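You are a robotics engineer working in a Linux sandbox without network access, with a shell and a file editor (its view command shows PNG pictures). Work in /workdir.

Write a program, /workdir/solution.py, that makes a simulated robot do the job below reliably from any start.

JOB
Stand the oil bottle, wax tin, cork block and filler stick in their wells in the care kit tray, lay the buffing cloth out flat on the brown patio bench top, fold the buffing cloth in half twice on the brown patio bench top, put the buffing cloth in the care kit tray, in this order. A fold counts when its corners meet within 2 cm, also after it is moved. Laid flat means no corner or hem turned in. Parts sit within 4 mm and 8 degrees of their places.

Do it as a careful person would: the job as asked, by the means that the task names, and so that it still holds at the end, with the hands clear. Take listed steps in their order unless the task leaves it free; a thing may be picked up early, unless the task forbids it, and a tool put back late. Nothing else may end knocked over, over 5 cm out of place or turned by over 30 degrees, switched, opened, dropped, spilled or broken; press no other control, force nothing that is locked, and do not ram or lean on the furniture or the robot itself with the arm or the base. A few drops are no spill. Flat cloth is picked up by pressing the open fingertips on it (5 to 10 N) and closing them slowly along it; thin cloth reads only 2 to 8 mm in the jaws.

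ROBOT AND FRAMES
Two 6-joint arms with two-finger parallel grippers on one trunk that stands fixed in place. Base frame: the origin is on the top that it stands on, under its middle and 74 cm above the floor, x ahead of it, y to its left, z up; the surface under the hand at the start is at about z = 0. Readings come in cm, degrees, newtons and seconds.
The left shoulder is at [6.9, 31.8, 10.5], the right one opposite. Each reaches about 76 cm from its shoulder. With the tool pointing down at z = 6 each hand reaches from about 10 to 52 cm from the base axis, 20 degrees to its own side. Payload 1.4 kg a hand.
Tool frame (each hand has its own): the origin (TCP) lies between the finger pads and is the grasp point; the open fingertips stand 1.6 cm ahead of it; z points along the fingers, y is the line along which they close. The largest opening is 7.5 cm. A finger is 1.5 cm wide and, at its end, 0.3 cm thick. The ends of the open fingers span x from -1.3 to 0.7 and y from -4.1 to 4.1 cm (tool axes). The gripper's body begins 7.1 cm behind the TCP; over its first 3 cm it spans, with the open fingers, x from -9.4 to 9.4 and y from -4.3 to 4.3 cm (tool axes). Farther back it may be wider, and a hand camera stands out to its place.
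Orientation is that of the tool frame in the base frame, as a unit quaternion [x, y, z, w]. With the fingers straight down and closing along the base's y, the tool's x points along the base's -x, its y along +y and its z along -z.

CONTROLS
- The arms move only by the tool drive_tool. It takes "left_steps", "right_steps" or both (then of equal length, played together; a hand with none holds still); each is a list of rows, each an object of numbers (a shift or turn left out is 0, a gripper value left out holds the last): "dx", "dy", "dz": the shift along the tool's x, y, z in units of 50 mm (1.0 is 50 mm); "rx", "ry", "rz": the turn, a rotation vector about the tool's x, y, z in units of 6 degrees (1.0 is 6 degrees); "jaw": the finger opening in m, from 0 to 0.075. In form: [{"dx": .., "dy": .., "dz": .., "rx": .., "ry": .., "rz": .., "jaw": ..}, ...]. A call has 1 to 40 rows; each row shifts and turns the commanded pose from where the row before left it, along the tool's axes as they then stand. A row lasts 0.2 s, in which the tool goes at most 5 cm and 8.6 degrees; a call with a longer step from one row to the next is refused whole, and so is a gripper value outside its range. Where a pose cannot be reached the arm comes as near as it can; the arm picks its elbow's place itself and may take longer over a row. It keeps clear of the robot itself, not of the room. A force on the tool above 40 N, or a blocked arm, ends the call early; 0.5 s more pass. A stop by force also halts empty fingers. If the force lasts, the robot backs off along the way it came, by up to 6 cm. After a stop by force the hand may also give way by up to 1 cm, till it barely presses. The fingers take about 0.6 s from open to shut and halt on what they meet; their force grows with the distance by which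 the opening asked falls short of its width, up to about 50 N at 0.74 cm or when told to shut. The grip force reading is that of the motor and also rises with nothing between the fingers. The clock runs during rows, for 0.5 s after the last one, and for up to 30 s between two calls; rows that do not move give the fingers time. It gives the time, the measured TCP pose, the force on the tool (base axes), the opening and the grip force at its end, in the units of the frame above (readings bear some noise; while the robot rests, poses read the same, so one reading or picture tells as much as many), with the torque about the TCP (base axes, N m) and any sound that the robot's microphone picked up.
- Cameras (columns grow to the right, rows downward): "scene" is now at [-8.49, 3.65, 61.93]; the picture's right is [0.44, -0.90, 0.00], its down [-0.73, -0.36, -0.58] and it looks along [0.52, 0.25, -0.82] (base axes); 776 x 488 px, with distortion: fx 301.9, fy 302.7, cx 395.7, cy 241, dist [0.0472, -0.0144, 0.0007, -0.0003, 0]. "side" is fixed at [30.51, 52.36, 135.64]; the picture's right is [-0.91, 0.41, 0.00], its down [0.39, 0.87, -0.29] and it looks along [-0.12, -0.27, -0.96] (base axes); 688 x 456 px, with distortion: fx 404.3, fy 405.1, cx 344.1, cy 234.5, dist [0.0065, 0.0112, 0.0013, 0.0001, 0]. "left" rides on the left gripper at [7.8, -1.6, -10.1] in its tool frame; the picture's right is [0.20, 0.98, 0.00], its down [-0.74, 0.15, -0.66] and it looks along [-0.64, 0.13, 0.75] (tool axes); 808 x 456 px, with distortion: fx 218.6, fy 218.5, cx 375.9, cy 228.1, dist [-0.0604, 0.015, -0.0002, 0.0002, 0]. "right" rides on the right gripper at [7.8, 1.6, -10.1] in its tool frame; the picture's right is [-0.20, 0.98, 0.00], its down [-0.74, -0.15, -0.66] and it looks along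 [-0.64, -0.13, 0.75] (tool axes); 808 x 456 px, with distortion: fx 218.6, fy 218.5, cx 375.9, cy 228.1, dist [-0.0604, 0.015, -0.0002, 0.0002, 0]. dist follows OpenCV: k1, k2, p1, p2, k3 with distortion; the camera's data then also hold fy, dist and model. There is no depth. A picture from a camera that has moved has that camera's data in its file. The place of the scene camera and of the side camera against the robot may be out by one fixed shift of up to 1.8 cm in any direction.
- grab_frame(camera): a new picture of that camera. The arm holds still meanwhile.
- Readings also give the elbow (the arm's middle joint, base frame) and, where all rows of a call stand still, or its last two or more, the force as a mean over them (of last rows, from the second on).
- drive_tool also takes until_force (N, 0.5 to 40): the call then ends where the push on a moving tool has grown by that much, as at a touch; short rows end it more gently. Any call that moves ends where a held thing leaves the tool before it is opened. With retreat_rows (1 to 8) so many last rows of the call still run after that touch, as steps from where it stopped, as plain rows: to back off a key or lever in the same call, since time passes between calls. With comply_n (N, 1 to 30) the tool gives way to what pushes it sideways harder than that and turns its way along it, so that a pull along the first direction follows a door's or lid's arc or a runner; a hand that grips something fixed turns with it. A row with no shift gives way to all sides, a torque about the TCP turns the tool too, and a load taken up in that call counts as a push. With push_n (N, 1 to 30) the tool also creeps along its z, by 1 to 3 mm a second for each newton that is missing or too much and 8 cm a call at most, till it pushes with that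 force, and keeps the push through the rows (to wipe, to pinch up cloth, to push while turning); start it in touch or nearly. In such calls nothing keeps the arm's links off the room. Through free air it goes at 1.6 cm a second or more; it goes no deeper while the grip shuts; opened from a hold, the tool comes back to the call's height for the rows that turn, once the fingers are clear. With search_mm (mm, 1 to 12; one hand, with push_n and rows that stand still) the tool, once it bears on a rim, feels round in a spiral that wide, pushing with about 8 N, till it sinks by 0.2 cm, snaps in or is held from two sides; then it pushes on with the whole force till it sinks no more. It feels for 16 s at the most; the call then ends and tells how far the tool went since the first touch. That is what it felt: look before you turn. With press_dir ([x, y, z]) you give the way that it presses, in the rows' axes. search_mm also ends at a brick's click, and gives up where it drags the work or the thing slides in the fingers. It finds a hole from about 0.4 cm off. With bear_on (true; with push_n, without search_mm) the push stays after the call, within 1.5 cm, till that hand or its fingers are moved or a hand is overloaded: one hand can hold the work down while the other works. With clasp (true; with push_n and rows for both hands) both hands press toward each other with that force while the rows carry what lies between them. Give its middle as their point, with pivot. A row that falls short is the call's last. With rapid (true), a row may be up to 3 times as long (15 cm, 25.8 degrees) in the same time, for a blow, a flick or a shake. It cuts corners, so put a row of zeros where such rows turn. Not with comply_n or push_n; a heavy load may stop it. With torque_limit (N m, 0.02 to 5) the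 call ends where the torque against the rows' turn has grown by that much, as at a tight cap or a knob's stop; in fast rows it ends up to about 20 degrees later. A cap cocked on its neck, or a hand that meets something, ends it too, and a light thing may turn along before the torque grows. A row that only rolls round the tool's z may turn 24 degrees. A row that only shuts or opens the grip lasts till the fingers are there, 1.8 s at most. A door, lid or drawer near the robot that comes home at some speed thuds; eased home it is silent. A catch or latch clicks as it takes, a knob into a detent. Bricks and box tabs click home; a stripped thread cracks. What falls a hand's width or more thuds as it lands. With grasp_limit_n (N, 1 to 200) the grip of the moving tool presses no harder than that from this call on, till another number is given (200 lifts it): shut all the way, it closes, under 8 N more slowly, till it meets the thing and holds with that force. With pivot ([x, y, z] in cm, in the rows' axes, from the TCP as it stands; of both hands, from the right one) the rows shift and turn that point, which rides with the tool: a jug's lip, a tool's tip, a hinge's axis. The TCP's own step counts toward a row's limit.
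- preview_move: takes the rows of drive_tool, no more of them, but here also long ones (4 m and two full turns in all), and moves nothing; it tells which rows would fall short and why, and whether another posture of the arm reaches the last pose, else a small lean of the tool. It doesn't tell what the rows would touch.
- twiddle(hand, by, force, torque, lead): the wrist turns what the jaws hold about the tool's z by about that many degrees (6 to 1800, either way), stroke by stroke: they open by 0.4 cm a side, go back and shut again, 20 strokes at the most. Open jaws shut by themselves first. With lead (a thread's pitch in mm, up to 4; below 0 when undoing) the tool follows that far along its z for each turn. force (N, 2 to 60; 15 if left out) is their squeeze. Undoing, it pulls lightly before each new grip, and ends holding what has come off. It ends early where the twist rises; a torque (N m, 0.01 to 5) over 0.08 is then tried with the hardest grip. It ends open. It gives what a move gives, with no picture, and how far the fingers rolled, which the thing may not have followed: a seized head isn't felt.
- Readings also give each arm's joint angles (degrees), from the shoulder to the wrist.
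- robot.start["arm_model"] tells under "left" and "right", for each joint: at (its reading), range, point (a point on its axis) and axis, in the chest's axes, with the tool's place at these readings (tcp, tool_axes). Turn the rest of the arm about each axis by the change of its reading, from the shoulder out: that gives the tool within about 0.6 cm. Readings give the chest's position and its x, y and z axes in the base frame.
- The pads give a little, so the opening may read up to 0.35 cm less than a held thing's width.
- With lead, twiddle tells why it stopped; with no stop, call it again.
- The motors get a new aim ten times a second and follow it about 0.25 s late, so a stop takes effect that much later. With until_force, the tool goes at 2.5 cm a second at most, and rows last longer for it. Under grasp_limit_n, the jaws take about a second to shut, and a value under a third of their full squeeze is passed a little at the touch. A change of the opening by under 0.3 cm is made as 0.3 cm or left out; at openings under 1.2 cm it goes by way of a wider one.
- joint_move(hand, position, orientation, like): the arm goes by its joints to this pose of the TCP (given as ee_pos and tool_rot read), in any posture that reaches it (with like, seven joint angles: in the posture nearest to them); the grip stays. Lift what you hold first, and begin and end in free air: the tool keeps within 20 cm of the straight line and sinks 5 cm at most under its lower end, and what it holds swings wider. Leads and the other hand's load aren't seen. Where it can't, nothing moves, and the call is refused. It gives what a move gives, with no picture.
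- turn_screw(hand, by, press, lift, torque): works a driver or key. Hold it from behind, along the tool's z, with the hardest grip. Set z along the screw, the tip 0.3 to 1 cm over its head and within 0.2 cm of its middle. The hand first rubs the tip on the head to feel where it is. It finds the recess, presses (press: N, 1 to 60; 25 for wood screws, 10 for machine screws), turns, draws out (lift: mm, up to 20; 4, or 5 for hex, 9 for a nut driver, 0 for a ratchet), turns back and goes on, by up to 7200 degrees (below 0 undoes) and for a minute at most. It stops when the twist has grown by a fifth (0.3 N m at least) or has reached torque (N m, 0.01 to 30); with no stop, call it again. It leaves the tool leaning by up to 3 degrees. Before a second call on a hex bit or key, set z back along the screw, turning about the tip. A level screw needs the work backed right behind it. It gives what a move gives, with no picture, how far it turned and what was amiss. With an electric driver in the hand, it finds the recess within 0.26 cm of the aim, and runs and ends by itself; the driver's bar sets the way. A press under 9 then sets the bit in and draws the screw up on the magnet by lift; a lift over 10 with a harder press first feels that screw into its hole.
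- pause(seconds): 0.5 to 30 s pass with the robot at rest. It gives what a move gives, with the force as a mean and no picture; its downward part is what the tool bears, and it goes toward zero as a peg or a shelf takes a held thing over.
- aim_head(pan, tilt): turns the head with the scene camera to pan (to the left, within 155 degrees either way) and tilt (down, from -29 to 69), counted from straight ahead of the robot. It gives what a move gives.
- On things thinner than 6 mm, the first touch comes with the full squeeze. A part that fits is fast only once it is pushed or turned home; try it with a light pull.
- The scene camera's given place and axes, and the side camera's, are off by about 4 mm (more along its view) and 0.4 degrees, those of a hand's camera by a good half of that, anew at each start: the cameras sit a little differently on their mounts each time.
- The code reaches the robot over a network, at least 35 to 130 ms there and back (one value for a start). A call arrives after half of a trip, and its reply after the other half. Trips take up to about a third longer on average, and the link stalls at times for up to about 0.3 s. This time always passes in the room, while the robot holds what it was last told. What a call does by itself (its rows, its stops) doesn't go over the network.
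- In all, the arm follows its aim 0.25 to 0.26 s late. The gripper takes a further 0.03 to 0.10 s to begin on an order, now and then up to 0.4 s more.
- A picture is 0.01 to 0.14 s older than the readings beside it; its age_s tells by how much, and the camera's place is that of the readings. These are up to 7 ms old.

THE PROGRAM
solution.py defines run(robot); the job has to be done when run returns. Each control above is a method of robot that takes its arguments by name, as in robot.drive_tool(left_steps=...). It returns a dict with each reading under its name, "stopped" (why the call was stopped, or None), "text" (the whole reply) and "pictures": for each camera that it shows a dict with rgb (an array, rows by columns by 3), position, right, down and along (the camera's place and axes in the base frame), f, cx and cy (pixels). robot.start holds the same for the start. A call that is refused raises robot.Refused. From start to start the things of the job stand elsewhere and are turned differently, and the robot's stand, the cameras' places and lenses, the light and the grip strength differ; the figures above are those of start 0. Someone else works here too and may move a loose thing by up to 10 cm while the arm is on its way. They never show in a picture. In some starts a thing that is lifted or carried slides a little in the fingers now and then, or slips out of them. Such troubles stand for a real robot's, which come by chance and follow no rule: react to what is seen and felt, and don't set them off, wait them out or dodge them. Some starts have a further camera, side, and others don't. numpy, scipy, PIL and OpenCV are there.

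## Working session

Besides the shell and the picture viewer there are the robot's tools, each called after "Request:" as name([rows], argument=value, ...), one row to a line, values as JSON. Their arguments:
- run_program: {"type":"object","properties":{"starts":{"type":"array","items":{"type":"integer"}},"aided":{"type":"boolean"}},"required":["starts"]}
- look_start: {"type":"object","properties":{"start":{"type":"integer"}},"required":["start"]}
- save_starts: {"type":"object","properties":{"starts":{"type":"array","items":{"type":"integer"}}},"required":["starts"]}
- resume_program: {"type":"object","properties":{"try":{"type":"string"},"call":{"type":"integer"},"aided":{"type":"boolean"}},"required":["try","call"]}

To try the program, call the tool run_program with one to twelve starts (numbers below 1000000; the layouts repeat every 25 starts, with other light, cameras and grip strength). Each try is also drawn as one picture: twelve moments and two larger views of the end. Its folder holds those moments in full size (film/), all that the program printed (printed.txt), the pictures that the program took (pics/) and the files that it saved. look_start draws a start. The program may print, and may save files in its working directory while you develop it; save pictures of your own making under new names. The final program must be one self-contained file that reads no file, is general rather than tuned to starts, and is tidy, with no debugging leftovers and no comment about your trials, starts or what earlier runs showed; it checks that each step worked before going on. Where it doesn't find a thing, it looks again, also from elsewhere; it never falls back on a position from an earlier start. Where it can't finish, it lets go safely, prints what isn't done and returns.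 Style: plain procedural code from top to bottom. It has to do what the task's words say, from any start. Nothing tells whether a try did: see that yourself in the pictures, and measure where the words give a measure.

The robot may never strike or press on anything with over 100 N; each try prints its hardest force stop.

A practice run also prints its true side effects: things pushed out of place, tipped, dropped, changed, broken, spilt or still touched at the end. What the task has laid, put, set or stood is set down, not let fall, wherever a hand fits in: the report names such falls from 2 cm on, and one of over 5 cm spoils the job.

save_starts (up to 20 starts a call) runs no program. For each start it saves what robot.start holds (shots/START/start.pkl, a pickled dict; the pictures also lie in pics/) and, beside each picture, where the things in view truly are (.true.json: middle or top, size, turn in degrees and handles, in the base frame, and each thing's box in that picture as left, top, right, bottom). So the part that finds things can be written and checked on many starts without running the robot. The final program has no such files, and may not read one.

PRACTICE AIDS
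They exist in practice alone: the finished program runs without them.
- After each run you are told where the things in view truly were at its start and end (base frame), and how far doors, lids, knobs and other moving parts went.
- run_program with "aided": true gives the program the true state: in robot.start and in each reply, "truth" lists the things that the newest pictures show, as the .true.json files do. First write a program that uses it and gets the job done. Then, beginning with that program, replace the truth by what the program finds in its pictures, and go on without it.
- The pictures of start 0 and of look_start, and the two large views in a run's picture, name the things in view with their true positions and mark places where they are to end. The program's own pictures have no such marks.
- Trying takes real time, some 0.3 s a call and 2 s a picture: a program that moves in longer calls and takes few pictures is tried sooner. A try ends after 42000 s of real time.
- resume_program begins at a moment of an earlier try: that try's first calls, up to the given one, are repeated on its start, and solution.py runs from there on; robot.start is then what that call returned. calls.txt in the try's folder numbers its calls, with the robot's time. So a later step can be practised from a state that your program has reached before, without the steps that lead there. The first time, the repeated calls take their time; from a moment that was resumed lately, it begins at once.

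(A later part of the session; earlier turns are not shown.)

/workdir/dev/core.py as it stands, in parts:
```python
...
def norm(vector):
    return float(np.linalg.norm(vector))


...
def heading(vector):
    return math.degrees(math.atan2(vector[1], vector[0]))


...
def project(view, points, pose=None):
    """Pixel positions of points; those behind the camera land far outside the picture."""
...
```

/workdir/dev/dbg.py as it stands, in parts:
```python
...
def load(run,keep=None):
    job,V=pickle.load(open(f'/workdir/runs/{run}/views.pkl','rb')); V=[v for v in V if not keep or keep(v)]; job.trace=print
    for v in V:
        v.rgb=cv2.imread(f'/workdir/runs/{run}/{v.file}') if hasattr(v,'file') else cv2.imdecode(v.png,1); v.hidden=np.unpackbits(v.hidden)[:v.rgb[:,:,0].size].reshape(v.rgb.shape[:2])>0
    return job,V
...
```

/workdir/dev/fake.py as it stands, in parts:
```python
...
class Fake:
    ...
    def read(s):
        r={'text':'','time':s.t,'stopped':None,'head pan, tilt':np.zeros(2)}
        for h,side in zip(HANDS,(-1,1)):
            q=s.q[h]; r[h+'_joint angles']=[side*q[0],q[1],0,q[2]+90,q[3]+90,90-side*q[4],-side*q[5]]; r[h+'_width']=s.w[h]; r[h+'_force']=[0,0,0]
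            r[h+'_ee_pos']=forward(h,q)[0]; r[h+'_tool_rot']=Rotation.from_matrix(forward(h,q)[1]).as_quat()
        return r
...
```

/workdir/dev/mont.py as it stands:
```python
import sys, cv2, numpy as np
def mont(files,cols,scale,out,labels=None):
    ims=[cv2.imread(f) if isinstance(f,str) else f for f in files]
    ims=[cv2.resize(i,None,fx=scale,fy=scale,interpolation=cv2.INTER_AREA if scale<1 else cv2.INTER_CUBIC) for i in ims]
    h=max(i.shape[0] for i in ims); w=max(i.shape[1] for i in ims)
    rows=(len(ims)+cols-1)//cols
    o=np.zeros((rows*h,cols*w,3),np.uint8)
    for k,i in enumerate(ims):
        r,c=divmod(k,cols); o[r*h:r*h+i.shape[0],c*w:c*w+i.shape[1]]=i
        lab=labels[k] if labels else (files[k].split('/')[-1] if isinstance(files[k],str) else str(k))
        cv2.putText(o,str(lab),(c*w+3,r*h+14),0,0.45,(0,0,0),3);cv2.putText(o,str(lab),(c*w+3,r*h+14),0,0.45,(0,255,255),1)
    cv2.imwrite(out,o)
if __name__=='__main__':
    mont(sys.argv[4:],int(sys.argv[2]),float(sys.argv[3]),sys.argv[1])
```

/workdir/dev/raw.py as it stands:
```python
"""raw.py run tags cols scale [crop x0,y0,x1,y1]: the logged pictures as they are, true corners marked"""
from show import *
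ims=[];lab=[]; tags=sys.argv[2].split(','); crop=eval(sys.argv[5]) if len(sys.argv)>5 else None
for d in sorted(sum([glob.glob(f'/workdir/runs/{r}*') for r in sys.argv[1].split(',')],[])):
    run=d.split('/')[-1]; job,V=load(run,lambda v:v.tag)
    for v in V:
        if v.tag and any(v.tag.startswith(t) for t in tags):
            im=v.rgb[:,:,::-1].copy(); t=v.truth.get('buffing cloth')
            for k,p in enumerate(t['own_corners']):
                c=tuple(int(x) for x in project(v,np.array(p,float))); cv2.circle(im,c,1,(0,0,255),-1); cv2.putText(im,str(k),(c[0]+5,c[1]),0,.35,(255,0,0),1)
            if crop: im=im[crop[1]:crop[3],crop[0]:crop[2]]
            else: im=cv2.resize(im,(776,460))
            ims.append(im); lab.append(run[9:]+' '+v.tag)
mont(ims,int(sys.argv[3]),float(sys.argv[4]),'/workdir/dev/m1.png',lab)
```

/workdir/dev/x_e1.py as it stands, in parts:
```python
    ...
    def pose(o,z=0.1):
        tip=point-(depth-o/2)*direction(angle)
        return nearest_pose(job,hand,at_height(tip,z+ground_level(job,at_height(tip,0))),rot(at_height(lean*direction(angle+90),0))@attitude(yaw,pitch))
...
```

Request:
resume_program(try="117_start142", call=314, aided=true)

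```text
start 142: the program ran to its end; ended at 651 s after 35 calls; force stops 0; side effects: none; picture: runs/122_start142/film.png
truly, at the start (base frame, cm): worktop oil bottle middle [53.0, 7.0, 5.2], turned 17.0 degrees; wax tin middle [49.4, -9.6, 1.9], turned -6.0 degrees; cork block middle [55.1, 34.9, 1.9], turned -23.0 degrees; filler stick middle [55.4, 12.6, 3.4], turned -171.0 degrees; buffing cloth middle [13.7, 58.0, 1.8], its own corners [[26.6, 61.2, 0.2], [13.4, 62.3, 0.1], [-0.1, 62.5, 0.1], [9.2, 49.5, 0.1]], 25% lying open; brown patio bench top top [27.0, -15.0, 0.0], turned -90.0 degrees; care kit tray top [28.6, 17.0, 0.6], turned -90.0 degrees; care kit tray middle [32.5, 17.0, 1.8], turned 90.0 degrees
truly, at the end (base frame, cm): worktop oil bottle middle [44.6, 8.3, 5.8], turned -8.0 degrees; wax tin middle [44.6, 14.7, 2.5], turned 172.0 degrees; cork block middle [44.6, 22.0, 2.5], turned -90.0 degrees; filler stick middle [44.7, 26.9, 4.0], turned -158.0 degrees; buffing cloth middle [32.4, -17.5, 1.2], its own corners [[45.2, -18.2, 0.7], [39.6, -28.4, 0.3], [38.7, -28.4, 0.2], [38.5, -19.7, 0.1]], 30% lying open; brown patio bench top top [27.0, -15.0, 0.0], turned -90.0 degrees; care kit tray top [28.6, 17.0, 0.6], turned -90.0 degrees; care kit carton middle [4.5, -61.0, 5.5], turned 96.0 degrees
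```

```bash
cd /workdir; cat runs/121*/log.txt runs/122*/log.txt | grep -v "press" | cut -c1-200; cd dev; python3 raw.py 121,122 pressed,half,shut,tent 5 0.9 170,20,570,320
```

```text
VARIANT both=1,inR=3.6,opL=6,opR=6
@0 fold call 1 t 598 open 0.51 cover 0.48 sides [35.  17.3 35.9 16.3] gaps [1.8 0.7 0.2 1.1] pairs [ 1.3  1.5 34.7 35.2 35.5 36. ] w [0.0, 0.0]
   C [[56.1, -19.8, 0.3], [56.2, -21.3, 0.3], [23.8, -35.7, 0.1], [24.1, -34.4, 0.1]]
aim left [0.27 0.05 0.  ] [-0.8   1.32 -0.3  -1.96] 83 0.4
aim right [ 1.31 -0.29  0.  ] [-0.35 -0.09 -0.26 -0.65] 57 0.4
STOPPED drive_tool stopped in row 1 (right hand): the held thing left the tool; the commanded pose is now the measured one
STOPPED drive_tool stopped in row 3 (left hand): the held thing left the tool; the commanded pose is now the measured one
  pin [('left', 0.32, array([-0.2, -0.7,  0.7])), ('right', 0.97, array([-0.1, -0. ,  0. ]))]
@1 shut call 22 t 625 open 0.44 pairs [ 1.5  2.2 30.4 30.7 31.7 32.1] w [0.32, 0.97]
   C [[54.2, -19.6, 0.4], [53.7, -21.7, 0.2], [26.0, -35.0, 0.1], [25.7, -33.5, 0.1]]
@2 tent call 24 t 628 open 0.39 pairs [ 1.6  2.2 25.1 25.2 26.6 26.6] w [0.32, 0.36]
   C [[52.6, -20.6, 0.5], [52.0, -22.7, 0.3], [29.9, -34.5, 0.1], [29.1, -33.1, 0.1]]
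@3 hang call 29 t 634 open 0.09 pairs [1.4 2.2 2.3 3.3 3.3 4.4] w [0.3, 0.34]
   C [[52.1, -27.8, 0.3], [51.7, -30.0, 2.7], [50.7, -30.7, 3.3], [50.1, -28.5, 2.8]]
@4 fold call 34 t 648 open 0.29 cover 0.26 sides [19.3 15.5 20.8 20.1] gaps [5.6 1.3 0.6 1.8] pairs [2.4 3.8 3.8 3.8 4.  5.8] w [4.0, 4.04]
   C [[41.5, -28.2, 0.7], [38.2, -30.4, 0.1], [35.9, -29.7, 0.1], [38.1, -26.6, 0.1]]
VARIANT both=1,inR=3.6,opL=4.4,opR=4.4
@0 fold call 1 t 598 open 0.51 cover 0.48 sides [35.  17.3 35.9 16.3] gaps [1.8 0.7 0.2 1.1] pairs [ 1.3  1.5 34.7 35.2 35.5 36. ] w [0.0, 0.0]
   C [[56.1, -19.8, 0.3], [56.2, -21.3, 0.3], [23.8, -35.7, 0.1], [24.1, -34.4, 0.1]]
aim left [0.28 0.05 0.  ] [-0.82  1.29 -0.25 -1.91] 84 0.4
aim right [ 1.33 -0.24  0.  ] [-0.3  -0.07 -0.28 -0.58] 57 0.4
STOPPED drive_tool stopped in row 1 (left hand): the held thing left the tool; the commanded pose is now the measured one
STOPPED drive_tool stopped in row 2 (left hand): the held thing left the tool; the commanded pose is now the measured one
  pin [('left', 0.45, array([ 0.3, -0.5,  0.7])), ('right', 0.2, array([-0.1, -0.2,  0. ]))]
@1 shut call 23 t 628 open 0.46 pairs [ 1.4  2.6 31.8 32.5 33.3 34. ] w [0.45, 0.2]
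   C [[54.6, -18.8, 0.7], [54.1, -21.3, 0.2], [24.3, -34.2, 0.1], [24.4, -32.8, 0.1]]
@2 tent call 25 t 630 open 0.4 pairs [ 1.6  2.6 27.1 27.3 28.8 29.1] w [0.43, 0.2]
   C [[52.8, -20.3, 0.6], [52.0, -22.8, 0.3], [26.9, -33.6, 0.1], [26.5, -32.1, 0.1]]
@3 hang call 30 t 636 open 0.1 pairs [ 0.8  9.6  9.8 10.2 11.1 11.6] w [0.43, 0.2]
   C [[56.4, -18.5, 0.6], [51.3, -28.8, 2.1], [51.6, -28.5, 1.4], [46.4, -20.5, 0.1]]
@4 fold call 35 t 650 open 0.3 cover 0.28 sides [15.6 18.7 25.1 20.1] gaps [0.3 0.4 0.8 7.7] pairs [ 0.9  6.9  8.7  8.8 11.6 12.1] w [4.04, 4.0]
   C [[45.2, -18.2, 0.7], [39.6, -28.4, 0.3], [38.7, -28.4, 0.2], [38.5, -19.7, 0.1]]
```

```bash
cd /workdir/dev; cat > t83.py <<'E'
import re,glob,sys,numpy as np
np.set_printoptions(precision=1,suppress=True,linewidth=200)
for d in sorted(sum([glob.glob(f'/workdir/runs/{r}*/log.txt') for r in sys.argv[1].split(',')],[])):
    L=open(d).read().splitlines(); flat=None; ctx=[]
    for i,l in enumerate(L):
        if l.startswith('  centre') or l.startswith('  pinch') or l.startswith('  tent'): ctx.append(re.sub(r' yaw.*off',' off',l.strip()))
        if not l.startswith('@') or i+1>=len(L) or not L[i+1].startswith('   C'): continue
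        C=np.array(eval(L[i+1][5:])); kind=l.split()[1]
        if kind=='flat':
            flat=C; ctx=[]; o=np.argsort(C[:,1]); Lc=sorted(o[2:],key=lambda k:C[k,0]); Rc=sorted(o[:2],key=lambda k:C[k,0]); n=0
        elif flat is not None and n<3:
            n+=1
            if n==1: print(d.split('/')[-2],'midx',flat[Lc,0].mean().round(2),flat[Rc,0].mean().round(2),'len',np.linalg.norm(flat[Lc[0]]-flat[Lc[1]]).round(1),np.linalg.norm(flat[Rc[0]]-flat[Rc[1]]).round(1),' | '.join(ctx))
            if kind!='tent': print('     ',kind,'far-near L',C[Lc[1]]-C[Lc[0]],'R',C[Rc[1]]-C[Rc[0]],'z',C[Lc+Rc,2])
E
python3 t83.py 116,117 | cut -c1-250
```

```text
117_start138 midx 36.9 39.3 len 35.4 35.2 centre left 17.6 18.5 0.2 | centre right 16.8 18.3 0.3 | pinch left [38.1  0.2] off [0.1 0.3 0. ] w 0.24 | pinch right [ 39.8 -31.5] off [-0.4  0.1 -0.3] w 0.22 | tent [[13.5, 15.1], [13.4, 13.2]]
      hang far-near L [ 2.2 -0.5  2.2] R [0.7 0.1 0.3] z [1.  3.2 2.1 2.4]
      fold far-near L [-1.4 -0.1  0.3] R [0.5 0.3 0.7] z [0.5 0.8 0.1 0.8]
117_start140 midx 39.3 36.4 len 35.8 35.2 centre left 18.1 18.0 0.2 | centre right 16.6 18.0 0.1 | pinch left [40.   0.2] off [-0.1 -0.1 -0.1] w 0.21 | pinch right [ 36.8 -31.7] off [-0.5 -0.1 -0.1] w 0.28 | tent [[14.4, 14.3], [13.4, 12.6]]
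      hang far-near L [ 0.5 -0.2  0.5] R [0.1 0.2 0.2] z [1.1 1.6 2.4 2.6]
      fold far-near L [ 0.7 -0.1  0.2] R [1.7 0.2 0. ] z [0.2 0.4 0.1 0.1]
117_start141 midx 38.5 38.3 len 34.1 35.2 centre left 18.2 18.4 0.5 | centre right 17.1 18.5 0.4 | pinch left [40.6 -0.9] off [-0.1  0.   0.1] w 0.22 | pinch right [ 39.3 -32.7] off [-0.4  0.  -0.3] w 0.2 | tent [[13.1, 15.8], [13.4, 13.0]]
117_start141 midx 38.1 35.8 len 34.1 35.4 centre left 17.1 18.1 0.0 | centre right 17.0 18.3 0.2 | pinch left [39.6  0.5] off [-0.1 -0.1  0.1] w 0.22 | pinch right [ 36.6 -31.2] off [-0.4 -0.2 -0.3] w 0.2 | tent [[14.4, 13.9], [13.2, 12.7]]
      hang far-near L [-0.7 -0.5  1.1] R [0.3 0.  0.5] z [1.7 2.8 1.8 2.3]
      fold far-near L [-1.  -0.6  0.2] R [0.4 0.5 0.1] z [0.1 0.3 0.1 0.2]
117_start142 midx 37.65 36.75 len 35.0 35.0 centre left 18.2 18.7 -0.2 | centre right 16.4 18.4 0.1 | pinch left [38.1 -1.2] off [-0.3  0.   0.2] w 0.27 | pinch right [ 36.7 -32.4] off [-0.1 -0.  -0.3] w 0.26 | tent [[14.5, 14.9], [13.6, 13.0]]
      hang far-near L [0.1 0.2 0.8] R [-0.2 -0.7  0.5] z [2.  2.8 2.2 2.7]
      fold far-near L [ 1.4 -0.5  0. ] R [ 1.1 -0.9  0. ] z [0.3 0.3 0.1 0.1]
117_start143 midx 35.15 35.9 len 33.9 35.0 centre left 18.1 17.7 0.1 | centre right 16.4 18.4 -0.2 | pinch left [36.  -0.8] off [-0.3 -0.   0.1] w 0.21 | pinch right [ 36.5 -31.6] off [-0.2  0.1 -0.4] w 0.22 | tent [[14.5, 14.6], [13.0, 12.3]]
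      hang far-near L [-0.2  0.3  0.7] R [ 3.6  0.3 -0.8] z [0.8 1.5 3.7 2.9]
      fold far-near L [-0.1  0.6  0.1] R [3.3 0.6 0.3] z [0.3 0.4 0.1 0.4]
117_start143 midx 36.6 36.55 len 35.2 34.9 centre left 18.8 18.3 0.2 | centre right 16.9 18.2 0.2 | pinch left [37.2  0.5] off [-0.2  0.1  0.1] w 0.21 | pinch right [ 37.  -30.7] off [-0.3  0.1 -0.4] w 0.22 | tent [[14.3, 14.3], [12.8, 12.3]]
      hang far-near L [-0.2  0.6  0.4] R [ 3.6  0.5 -1. ] z [1.7 2.1 3.5 2.5]
      fold far-near L [-0.2  0.8 -0.1] R [3.  0.7 0.2] z [0.3 0.2 0.1 0.3]
117_start145 midx 39.25 38.2 len 35.5 35.4 centre left 18.2 18.4 0.1 | centre right 17.3 18.4 0.2 | pinch left [39.8  0.7] off [-0.3 -0.1 -0.1] w 0.21 | pinch right [ 38.4 -31.3] off [-0.4 -0.1 -0.3] w 0.21 | tent [[14.6, 14.2], [13.3, 13.1]]
      hang far-near L [ 0.2 -0.4  0.8] R [ 0.8 -0.5  0.4] z [1.5 2.3 1.9 2.3]
      fold far-near L [ 1.3 -0.2 -0.1] R [ 1.7 -0.3  0.3] z [0.3 0.2 0.1 0.4]
117_start146 midx 39.25 39.15 len 35.5 34.7 centre left 17.8 18.8 0.1 | centre right 16.2 19.2 0.1 | pinch left [39.9  1.5] off [-0.3  0.   0.2] w 0.28 | pinch right [ 39.5 -29.8] off [-0.1 -0.1 -0.4] w 0.28 | tent [[14.1, 14.2], [13.5, 13.3]]
      hang far-near L [0.1 0.6 0.5] R [1.8 0.2 0.9] z [2.2 2.7 2.  2.9]
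      fold far-near L [ 0.5 -0.2  0.9] R [0.3 0.1 0.8] z [0.1 1.  0.5 1.3]
117_start148 midx 40.15 36.75 len 35.3 35.1 centre left 17.9 18.3 0.1 | centre right 17.0 18.2 0.3 | pinch left [40.8  0.7] off [-0.3 -0.1 -0.1] w 0.22 | pinch right [ 37.6 -31. ] off [-0.4  0.  -0.1] w 0.22 | tent [[14.4, 14.2], [13.7, 13.2]]
      hang far-near L [ 2.1 -0.4  0.8] R [ 0.7 -0.5  0.5] z [1.4 2.2 1.9 2.4]
      fold far-near L [ 0.3 -0.1  0.4] R [ 0.8 -0.5  0.4] z [0.1 0.5 0.1 0.5]
```

```bash
cd /workdir/dev; cat x_t1.py; cat x_dr.py | head -70; for r in 097 098 099 100 101 102 103; do echo == $r; grep -h "VARIANT\|PAIRS\|pairs" ../runs/${r}_*/log.txt | cut -c1-150 | tail -7; done
```

```text
import sys; sys.path.insert(0,'/workdir/dev')
from dbg import *
def stage(job,name,o,cams=('left','right','scene')):
    note(job,job.robot.pause(seconds=.5))
    for c in cams: look(job,c,name)
    C=corners(job)[o]; s=''
    for h,k in (('left',0),('right',2)):
        t=tip_of(tool(job,h)); s+=f' | {h[0]} tip {t.round(1)} far {(C[k]-t).round(1)} near {(C[k+1]-t).round(1)} sum {(C[k]+C[k+1]-2*t)[0]:.1f} w {width(job,h)}'
    log(name,s)
@guarded
def run(robot,box):
    v=variant(); job=resume(robot,box,v.run,v.call); shape=see_cloth(job); C=corners(job); o=[int(np.argmax(C[:,:2]@w)) for w in ((1,1),(-1,1),(1,-1),(-1,-1))]
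    left,right,angle=facing_side(shape,90); line=angle-180; X=direction(line+90)
    spots={"left":pinch_pose(job,"left",left+v.inl*direction(line)+v.bl*X,line),"right":pinch_pose(job,"right",right-1.6*direction(line)+v.br*X,angle)}
    spots=hover(job,shape,spots)
    come_to(job,{h:above(p,1.6) for h,p in spots.items()}); stage(job,'over',o)
    F=dict.fromkeys(HANDS,v.f); press(job,spots,F); stage(job,'press',o)
    shut_along(job,spots,F,1.3); stage(job,'half',o); shut_along(job,spots,dict.fromkeys(spots,4.0),0,False); stage(job,'shut',o)
    for z in (3,7,12,19):
        carry(job,{h:[at_height(tip_of(p),z)] for h,p in spots.items()},step=2); stage(job,f'z{z}',o)
import sys; sys.path.insert(0,'/workdir/dev')
from dbg import *
from x_f2 import fast_pinch,strip_frame
def grab(job,shape,V):
    C,O=strip_frame(shape); out=unit(O-C); yaw=heading(out)
    P={'left':C+V.ci*out,'right':O-V.oi*out}; T=dict(zip(HANDS,V.tilt))
    spots={h:tip_pose(at_height(P[h],0),rot((h=='right')*V.pl*at_height(out,0))@attitude(yaw,T[h])) for h in HANDS}
    al=at_height(direction(yaw+90),0); err={'left':np.array([0.15,1.9,0]),'right':np.array([1.35,.55,0])}
    travel(job,{h:above(spots[h],4) for h in HANDS},dict(left=V.lop,right=V.op)); spots={h:(p[0]-err[h],p[1]) for h,p in spots.items()}; job.ease=4
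    L=spots['left']
    for k in range(3):
        come_to(job,{'left':above(L,1.6)}); pinch(job,{'left':L},{'left':V.force[0]})
        if width(job,'left')>.3: break
        press(job,{'left':L},{'left':4},(),(.6,1)); set_jaws(job,{'left':np.linspace(1.3,V.lop+.4,8)})
    come_to(job,{'left':above(L,V.pre)}); R=spots['right']; f=V.force[1]; mid=lambda w:(R[0]+V.sh*(V.op-w)/2*al,R[1])
    come_to(job,{'right':above(R,1.6)}); press(job,{'right':R},{'right':f})
    for _ in range(6):
        try:
            ws=np.linspace(width(job,'right'),1.3,2+int((width(job,'right')-1.3)/.45))[1:]
            follow(job,{'right':[must_reach(job,'right',above(mid(w),.1)) for w in ws]},{'right':ws},{'right':[f]*len(ws)},grasp_limit_n=200); break
        except Trouble: pass
    shut_along(job,{'right':mid(1)},{'right':4},V.gap,False); look(job,'right','r')
    apart=norm((tip_of(spots['left'])-tip_of(spots['right']))[:2]); log('  apart',apart,norm(P['left']-P['right']))
    return SimpleNamespace(L0=tip_of(spots['left'])[:2],yaw=yaw,apart=apart,T=T)
def place(job,G,L,t,z,lean,st,dz=0):
    return {h:nearest_pose(job,h,at_height(np.array(L)+s*(G.apart+st)*direction(t),z+s*dz),rot(lean*at_height(direction(t),0))@attitude(t,G.T[h]),job.q[h]) for h,s in zip(HANDS,(0,1))}
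def go(job,G,stops,step=2.5):
    ps=[place(job,G,*s) for s in stops]; follow(job,joint_paths(job,{h:[p[h] for p in ps] for h in HANDS},step))
def whip(job,G,stops):
    rows={h:[] for h in HANDS}
    for s in stops:
        for h,p in place(job,G,*s).items():
            c=forward(h,must_reach(job,h,p)); rows[h].append(row_between(job.command[h],c)); job.command[h]=c
    t=job.reading['time']; drive(job,rows,rapid=True); log('  whip took',round(job.reading['time']-t,1))
def report(job,tag):
    look(job,'scene',tag); C=corners(job); D=np.linalg.norm(C[:,None]-C,axis=-1); t=tip_of(tool(job,'right')); R=rot_z(heading(tip_of(tool(job,'left'))-t)-90)
    log(tag.ljust(10),*[((C[j]-C[0])@R).round(1) for j in (1,3,2)],'c0',((C[0]-t)@R).round(1),'d',np.linalg.norm(C[[1,0,3,2]]-t,axis=1).round(1),'MAX',round(D.max(),1),'apart',round(hands_apart(job),1),'w',[width(job,h) for h in HANDS],'' if 'buffing cloth' in job.robot.seen else 'STALE')
PATHS=dict(
 base=dict(p=((0,17.5),(1,15.5),(5.5,13),(10,9),(14,5.5),(20,4.5))),
 shallow=dict(p=((0,17.5),(2,15.6),(8,15),(15,13),(21,10),(25,5.5)),step=2),
 swing=dict(p=((0,19),),w=((7,18.5),(17,13),(23,7),(24,6))),
 swing2=dict(p=((5,20),),w=((0,20),(0,20),(9,18),(20,11),(25,6.5))),
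 jerk=dict(p=((0,17.5),(1,15.5),(5.5,13),(10,9)),w=((21,7),(24,6))),
 edge=dict(x=59,p=((0,18),(0,9),(3,6),(12,5),(24,5))),
 tilt=dict(p=((0,17.5),(2,14.5),(8,12),(15,9),(22,5)),dz=(3,3,3,2,0)),
 steep=dict(p=((0,17.5),(0,15.5),(3,12),(8,7),(13,4.5))),
)
DEF=dict(fast=(),force=(8,9),ease=.35,pre=2.5,tilt=(30,-12),lean=40,ci=1.4,oi=2.0,st=1.0,th=-88,op=4.4,gap=0,y=-13,x=52,tests=('shallow',),probe=0,pl=0,sh=0,lop=4.4)
def drapes(job,G,V):
    go(job,G,[(G.L0,G.yaw,4,0,.3),(G.L0,G.yaw,7,0,.3)],2); S=np.array([V.x,V.y])
    go(job,G,[(G.L0+s*(S-G.L0),G.yaw+a*(V.th-G.yaw),z,V.lean*a,V.st) for s,a,z in ((0,.2,11),(.1,.5,15),(.3,.8,19),(.7,1,19),(1,1,19))],2)
    for k,test in enumerate(V.tests):
        name,o=(test,{}) if isinstance(test,str) else test; W=SimpleNamespace(**{**vars(V),'step':2.5,'w':(),'dz':[0]*9,**PATHS[name],**o})
        def st(d,z,dz=0): return ((W.x-d,W.y),W.th,z,W.lean,W.st,dz)
        try:
            if k: x=tip_of(tool(job,'left'))[0]; go(job,G,[st(W.x-x-6,13),st(W.x-x-10,19.5)],3)
            go(job,G,[st(W.p[0][0],19.5),st(*W.p[0],W.dz[0])],3); note(job,job.robot.pause(seconds=1))
            if k==0 or 'st' in o: report(job,'hang')
            if W.p[1:]: go(job,G,[st(*p,dz) for p,dz in zip(W.p[1:],W.dz[1:])],W.step)
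            if W.w: whip(job,G,[st(*p) for p in W.w])
        except Trouble as e: log('TROUBLE',name,str(e)[:150])
        report(job,name+''.join(f' {a}={b}' for a,b in o.items()))
@guarded
def run(robot,box):
    V=SimpleNamespace(**{**DEF,**vars(variant())}); job,shape=half108(robot,box,'089_start108')
    core.keeps_apart=lambda *a:True; G=grab(job,shape,V); report(job,'shut')
    if V.probe:
        for n,s in (('z7',(G.L0,G.yaw,7,0,-.3)),('z13',(G.L0,G.yaw,13,0,-.3)),('z19',(G.L0,G.yaw,19,0,-.3)),('turn',((44,-11),-88,19,15,-.3)),('lean',((44,-11),-88,19,40,-.3)),('st.7',((44,-11),-88,19,40,.7)),('st2',((44,-11),-88,19,40,2)),('st-.5',((44,-11),-88,19,40,-.5))):
            go(job,G,[s],2); note(job,job.robot.pause(seconds=1)); report(job,n)
        return
== 097
VARIANT H=18,way=-24,end=(26,-11),path=((.95,15.5),(.75,13),(.55,9),(.35,5),(.2,3),(0,3))
  pairs [ 0.8  1.3 34.7 34.8 35.  35.1]
PAIRS hang [ 0.8 -0.8  1.9] [ 1.9 -1.   1. ] [ 1.  -0.2  0.3] z [2.5 4.4 3.5 2.8] tips [49.7 -9.5 17.9] [ 50.3 -21.7  18.2] w [0.26, 0.41] 
PAIRS laid [-2.  -1.5  0. ] [ 1.5 -1.   0.4] [ 1.2 -0.2  0. ] z [0.1 0.1 0.5 0.1] tips [ 26.5 -12.1   3.6] [ 27.  -24.2   3.3] w [0.26, 0.38] 
  pairs [0.9 1.2 1.8 2.5 3.5 3.6]
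PAIRS end [-2.  -1.5  0. ] [ 1.5 -1.   0.4] [ 1.2 -0.2  0. ] z [0.1 0.1 0.5 0.1] tips [23.6 55.3 22.4] [ 16.6 -58.6  22.2] w [3.97, 4.0] 
== 098
VARIANT lean=-50,H=17.5,way=-22,end=(30,-12),path=((.95,15.5),(.75,13),(.55,9),(.35,5.5),(.2,4.5),(0,4.5))
  pairs [ 0.8  1.3 34.7 34.8 35.  35.1]
PAIRS hang [ 0.2 -2.   1.6] [ 2.4 -1.4  1.7] [ 1.5 -0.2  0.8] z [1.1 2.7 2.8 1.9] tips [ 51.6 -10.7  18.3] [ 52.3 -23.2  17. ] w [0.35, 0.41] 
PAIRS laid [-2.6 -2.1  0. ] [ 0.5 -1.2  0.7] [ 0.9 -0.3  0. ] z [0.1 0.1 0.8 0.1] tips [ 29.7 -13.6   5.3] [ 30.9 -25.2   4.9] w [0.35, 0.38] 
  pairs [0.9 1.3 1.6 3.3 3.3 3.8]
PAIRS end [-2.5 -2.1  0. ] [ 0.6 -1.3  0.7] [ 0.9 -0.3  0. ] z [0.1 0.1 0.8 0.1] tips [23.4 55.3 22.5] [ 16.5 -58.8  22.3] w [4.03, 4.0] 
== 099
VARIANT lean=-50,H=17.5,way=-22,end=(30,-12),path=((.95,15.5),(.75,13),(.55,9),(.35,5.5),(.2,4.5),(0,4.5)),fast=(),force=(8,9),pre=2.5
  pairs [ 0.8  1.3 34.7 34.8 35.  35.1]
PAIRS hang [ 0.4 -1.2  1.2] [ 1.6 -1.1  1.2] [0.7 0.3 0.2] z [0.9 2.1 2.1 1.1] tips [ 51.6 -10.8  17.7] [ 52.7 -23.3  16.9] w [0.35, 0.55] 
PAIRS laid [-1.5 -1.4  0. ] [ 0.5 -0.5  0.9] [0.7 0.7 0. ] z [0.1 0.1 1.  0.1] tips [ 29.6 -13.5   4.7] [ 30.8 -25.2   4.5] w [0.35, 0.55] 
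FAILED ,t=state(job,'f2'); pairs(job,'end',P=((0,1),(0,2),(0,3))); keep(job,'quarter')
== 100
VARIANT y=-13,tests=('base','shallow','steep','tilt','jerk','swing','swing2','edge','base')
  pairs [ 0.8  1.3 34.7 34.8 35.  35.1]
== 101
VARIANT probe=1
  pairs [ 0.8  1.3 34.7 34.8 35.  35.1]
== 102
VARIANT probe=1,oi=3.2,force=(8,12),pre=3.5
  pairs [ 0.8  1.3 34.7 34.8 35.  35.1]
== 103
VARIANT tests=(dict(lean=7),dict(lean=-7),dict(lean=0),dict(f=18),dict(op=3.4),dict(op=5.6),dict(pre=6),dict(pre=0.5))
  pairs [ 0.8  1.3 34.7 34.8 35.  35.1]
```

```bash
cd /workdir/dev; for r in 100 103 109 112; do echo == $r; grep -v "press\|pinch\|quad\|CLOTH" ../runs/${r}_*/log.txt | cut -c1-190 | tail -16; done
```

```text
== 100
aim right [ 1.34  0.55 -0.04] [ 0.06 -0.24 -0.72] 49 0.4
STOPPED drive_tool stopped in row 7 (right hand): the held thing left the tool; the commanded pose is now the measured one
  apart 11.761230452054653 13.479371122627152
hang       [ 0.4 -1.   1.8] [0.5 0.7 0.2] [ 1.4 -0.6  1. ] c0 [ 53.1 -28.2   1.1] MAX 2.3 apart 12.2 w [0.35, 0.55] 
base       [-2.9 -1.8  0. ] [0.6 0.6 0. ] [ 0.9 -0.1  0.9] c0 [ 47.1 -26.1   0.1] MAX 4.3 apart 11.7 w [0.35, 0.55] 
shallow    [-2.2 -1.4  0. ] [0.2 0.7 0. ] [-0.1 -0.5  1. ] c0 [ 40.8 -26.8   0.1] MAX 3.2 apart 11.8 w [0.35, 0.52] 
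steep      [-2.9 -1.1  0. ] [0.4 1.  0. ] [ 1.3 -0.1  1. ] c0 [ 51.8 -28.1   0.1] MAX 4.4 apart 11.7 w [0.38, 0.52] 
tilt       [-3.1 -1.7  0.1] [0.8 1.4 0. ] [0.2 0.  0.8] c0 [ 44.2 -27.2   0.1] MAX 5.0 apart 11.8 w [0.38, 0.52] 
  whip took 1.0
jerk       [-2.3 -1.5  0. ] [0.6 1.5 0. ] [0.6 0.2 0.8] c0 [ 41.9 -26.3   0.1] MAX 4.2 apart 11.7 w [0.38, 0.52] 
  whip took 1.6
swing      [-2.5 -1.   0. ] [0.2 1.1 0.1] [-0.7 -0.3  1.1] c0 [ 37.8 -28.1   0.1] MAX 3.4 apart 11.8 w [0.38, 0.52] 
  whip took 1.8
swing2     [-2.9 -0.9  0. ] [0.3 1.2 0.1] [-0.8 -0.1  1. ] c0 [ 37.8 -28.4   0.1] MAX 3.8 apart 11.8 w [0.38, 0.49] 
edge       [-1.7 -1.1  0. ] [0.2 1.  0.1] [-0.2 -0.3  1. ] c0 [ 49.9 -26.6   0.1] MAX 2.8 apart 11.8 w [0.35, 0.49] 
base       [-2.2 -0.9  0. ] [1.  1.3 0. ] [1.1 0.3 0.7] c0 [ 46.8 -26.8   0.1] MAX 3.9 apart 11.8 w [0.35, 0.49] 
== 103
  pre                          moved c0 c1 c3 c2 [ 1.8  2.  -1.9 -3.2] short c1 c2 0.5 1.4 w 4.44
STOPPED drive_tool stopped in row 7 (right hand): the held thing left the tool; the commanded pose is now the measured one
  1.3                          moved c0 c1 c3 c2 [ 1.8  2.4 -3.1 -4.4] short c1 c2 0.8 1.5 w 1.16
{'f': 18}                      moved c0 c1 c3 c2 [ 1.9  2.7 -3.2 -5.2] short c1 c2 1.0 2.2 w 0.32
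  pre                          moved c0 c1 c3 c2 [ 1.8  2.6 -1.8 -3.6] short c1 c2 1.1 2.0 w 3.39
  1.3                          moved c0 c1 c3 c2 [ 1.8  2.6 -2.1 -3.9] short c1 c2 1.0 2.0 w 1.19
{'op': 3.4}                    moved c0 c1 c3 c2 [ 1.8  2.6 -2.1 -3.9] short c1 c2 1.1 2.0 w 0.41
  pre                          moved c0 c1 c3 c2 [ 1.8  2.6 -1.9 -3.6] short c1 c2 1.1 1.9 w 5.6
  1.3                          moved c0 c1 c3 c2 [ 2.7  3.9 -3.6 -5.6] short c1 c2 1.5 2.2 w 1.25
{'op': 5.6}                    moved c0 c1 c3 c2 [ 2.7  3.9 -3.6 -5.6] short c1 c2 1.5 2.2 w 0.46
  pre                          moved c0 c1 c3 c2 [ 2.1  3.1 -2.1 -3.7] short c1 c2 1.3 1.7 w 4.44
  1.3                          moved c0 c1 c3 c2 [ 2.3  3.4 -2.8 -4.6] short c1 c2 1.4 1.9 w 1.28
{'pre': 6}                     moved c0 c1 c3 c2 [ 2.6  4.2 -3.2 -5.1] short c1 c2 1.9 2.0 w 0.29
  pre                          moved c0 c1 c3 c2 [ 2.6  4.2 -3.1 -5. ] short c1 c2 1.8 2.0 w 4.38
  1.3                          moved c0 c1 c3 c2 [ 2.9  4.8 -3.2 -5.7] short c1 c2 2.2 2.7 w 1.22
{'pre': 0.5}                   moved c0 c1 c3 c2 [ 3.   5.  -3.2 -6.1] short c1 c2 2.2 3.1 w 0.32
== 109
VARIANT pl=-5,force=(10,12),ci=1.1
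  pairs [ 0.8  1.3 34.7 34.8 35.  35.1]
  apart 12.032118079412184 13.775698961241996
shut       [ 0.3 -0.6  0. ] [32.1  0.5 -0.1] [32.  -0.3  0.8] c0 [-15.9  -0.9   0.1] d [15.7 15.9 16.2 16.2] MAX 32.1 apart 12.1 w [0.38, 0.43] 
hang       [ 0.  -0.2  0.2] [0.5 0.6 0.2] [ 1.3 -0.8  1. ] c0 [  0.6  -1.9 -15.8] d [15.7 15.9 15.7 15.1] MAX 1.8 apart 13.1 w [0.35, 0.41] 
shallow    [-1.3 -0.5  0. ] [0.2 0.3 0. ] [-0.  -0.6  1.1] c0 [12.8 -1.9 -5.4] d [13.  14.1 14.2 13.8] MAX 1.7 apart 12.3 w [0.35, 0.41] 
== 112
VARIANT pl=-5,force=(10,9),ci=1.1,oi=1.7
  pairs [ 0.8  1.3 34.7 34.8 35.  35.1]
  apart 12.335910143944611 14.07937109946112
shut       [ 0.2 -0.5  0. ] [32.2  0.4 -0.1] [32.1 -0.5  0.8] c0 [-15.8  -0.6   0.1] d [15.7 15.9 16.3 16.3] MAX 32.2 apart 12.5 w [0.38, 0.41] 
hang       [-0.  -0.2  0.3] [0.6 0.6 0.2] [ 1.4 -0.8  1. ] c0 [  0.6  -2.  -15.7] d [15.6 15.9 15.6 15.1] MAX 1.9 apart 13.0 w [0.38, 0.41] 
shallow    [-1.4 -0.6  0. ] [0.3 0.3 0. ] [-0.  -0.7  1.1] c0 [13.  -1.5 -5.4] d [12.9 14.1 14.4 13.8] MAX 2.0 apart 12.7 w [0.38, 0.41] 
```

```bash
cd /workdir/dev; cat > t84.py <<'E'
from show import *
ims=[];lab=[]
for s in range(137,149):
    job,V=load(f'117_start{s}',lambda v:v.cam=='scene'); v=V[min(len(V)-1,14)]
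    v=[v for v in V if abs(heading(v.pose[1][:,2])+30)<20][-1]
    ims.append(v.rgb[:,:,::-1].copy()); 
    for x,c in ((job.tray[0][0]+28.5,(0,0,255)),):
        for y in range(-60,20,4): cv2.circle(ims[-1],tuple(int(a) for a in project(v,np.array([x,y,0.]))),1,c,-1)
    lab.append(f'{s} tray {job.tray[0][:2].round(1)} {heading(job.tray[1][:,0]):.0f}')
mont(ims,4,.66,'/workdir/dev/m1.png',lab)
E
python3 t84.py; ls ../runs/115_start130/*.pkl | tr '\n' ' '; grep "^@" ../runs/115_start130/log.txt | cut -c1-120 | head -12
```

```text
../runs/115_start130/job_179.pkl ../runs/115_start130/job_200.pkl ../runs/115_start130/job_229.pkl ../runs/115_start130/job_256.pkl ../runs/115_start130/job_277.pkl ../runs/115_start130/job_287.pkl ../runs/115_start130/job_307.pkl ../runs/115_start130/views.pkl @0 flat call 179 t 276 open 0.2 cover 0.20
@1 flat call 200 t 331 open 0.26 cover 0.23
@2 flat call 229 t 387 open 0.45 cover 0.42
@3 flat call 256 t 441 open 0.72 cover 0.73
@4 flat call 277 t 484 open 0.94 cover 0.95 sides [32.3 33.6 35.4 35.8] gaps [0.8 0.3 0.4 1.5]
@5 flat call 287 t 512 open 0.98 cover 1.00 sides [34.8 35.1 34.5 35. ] gaps [0.6 0.2 0.1 0.8]
@6 hang call 302 t 536 open 0.12 pairs [ 2.4  2.7 32.4 33.2 34.9 35.7] w [0.21, 0.21]
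@7 fold call 307 t 550 open 0.53 cover 0.51 sides [20.1 36.3 15.4 36.2] gaps [1.9 2.7 0.2 0.3] pairs [ 1.8  3.9 33.3 34.
```

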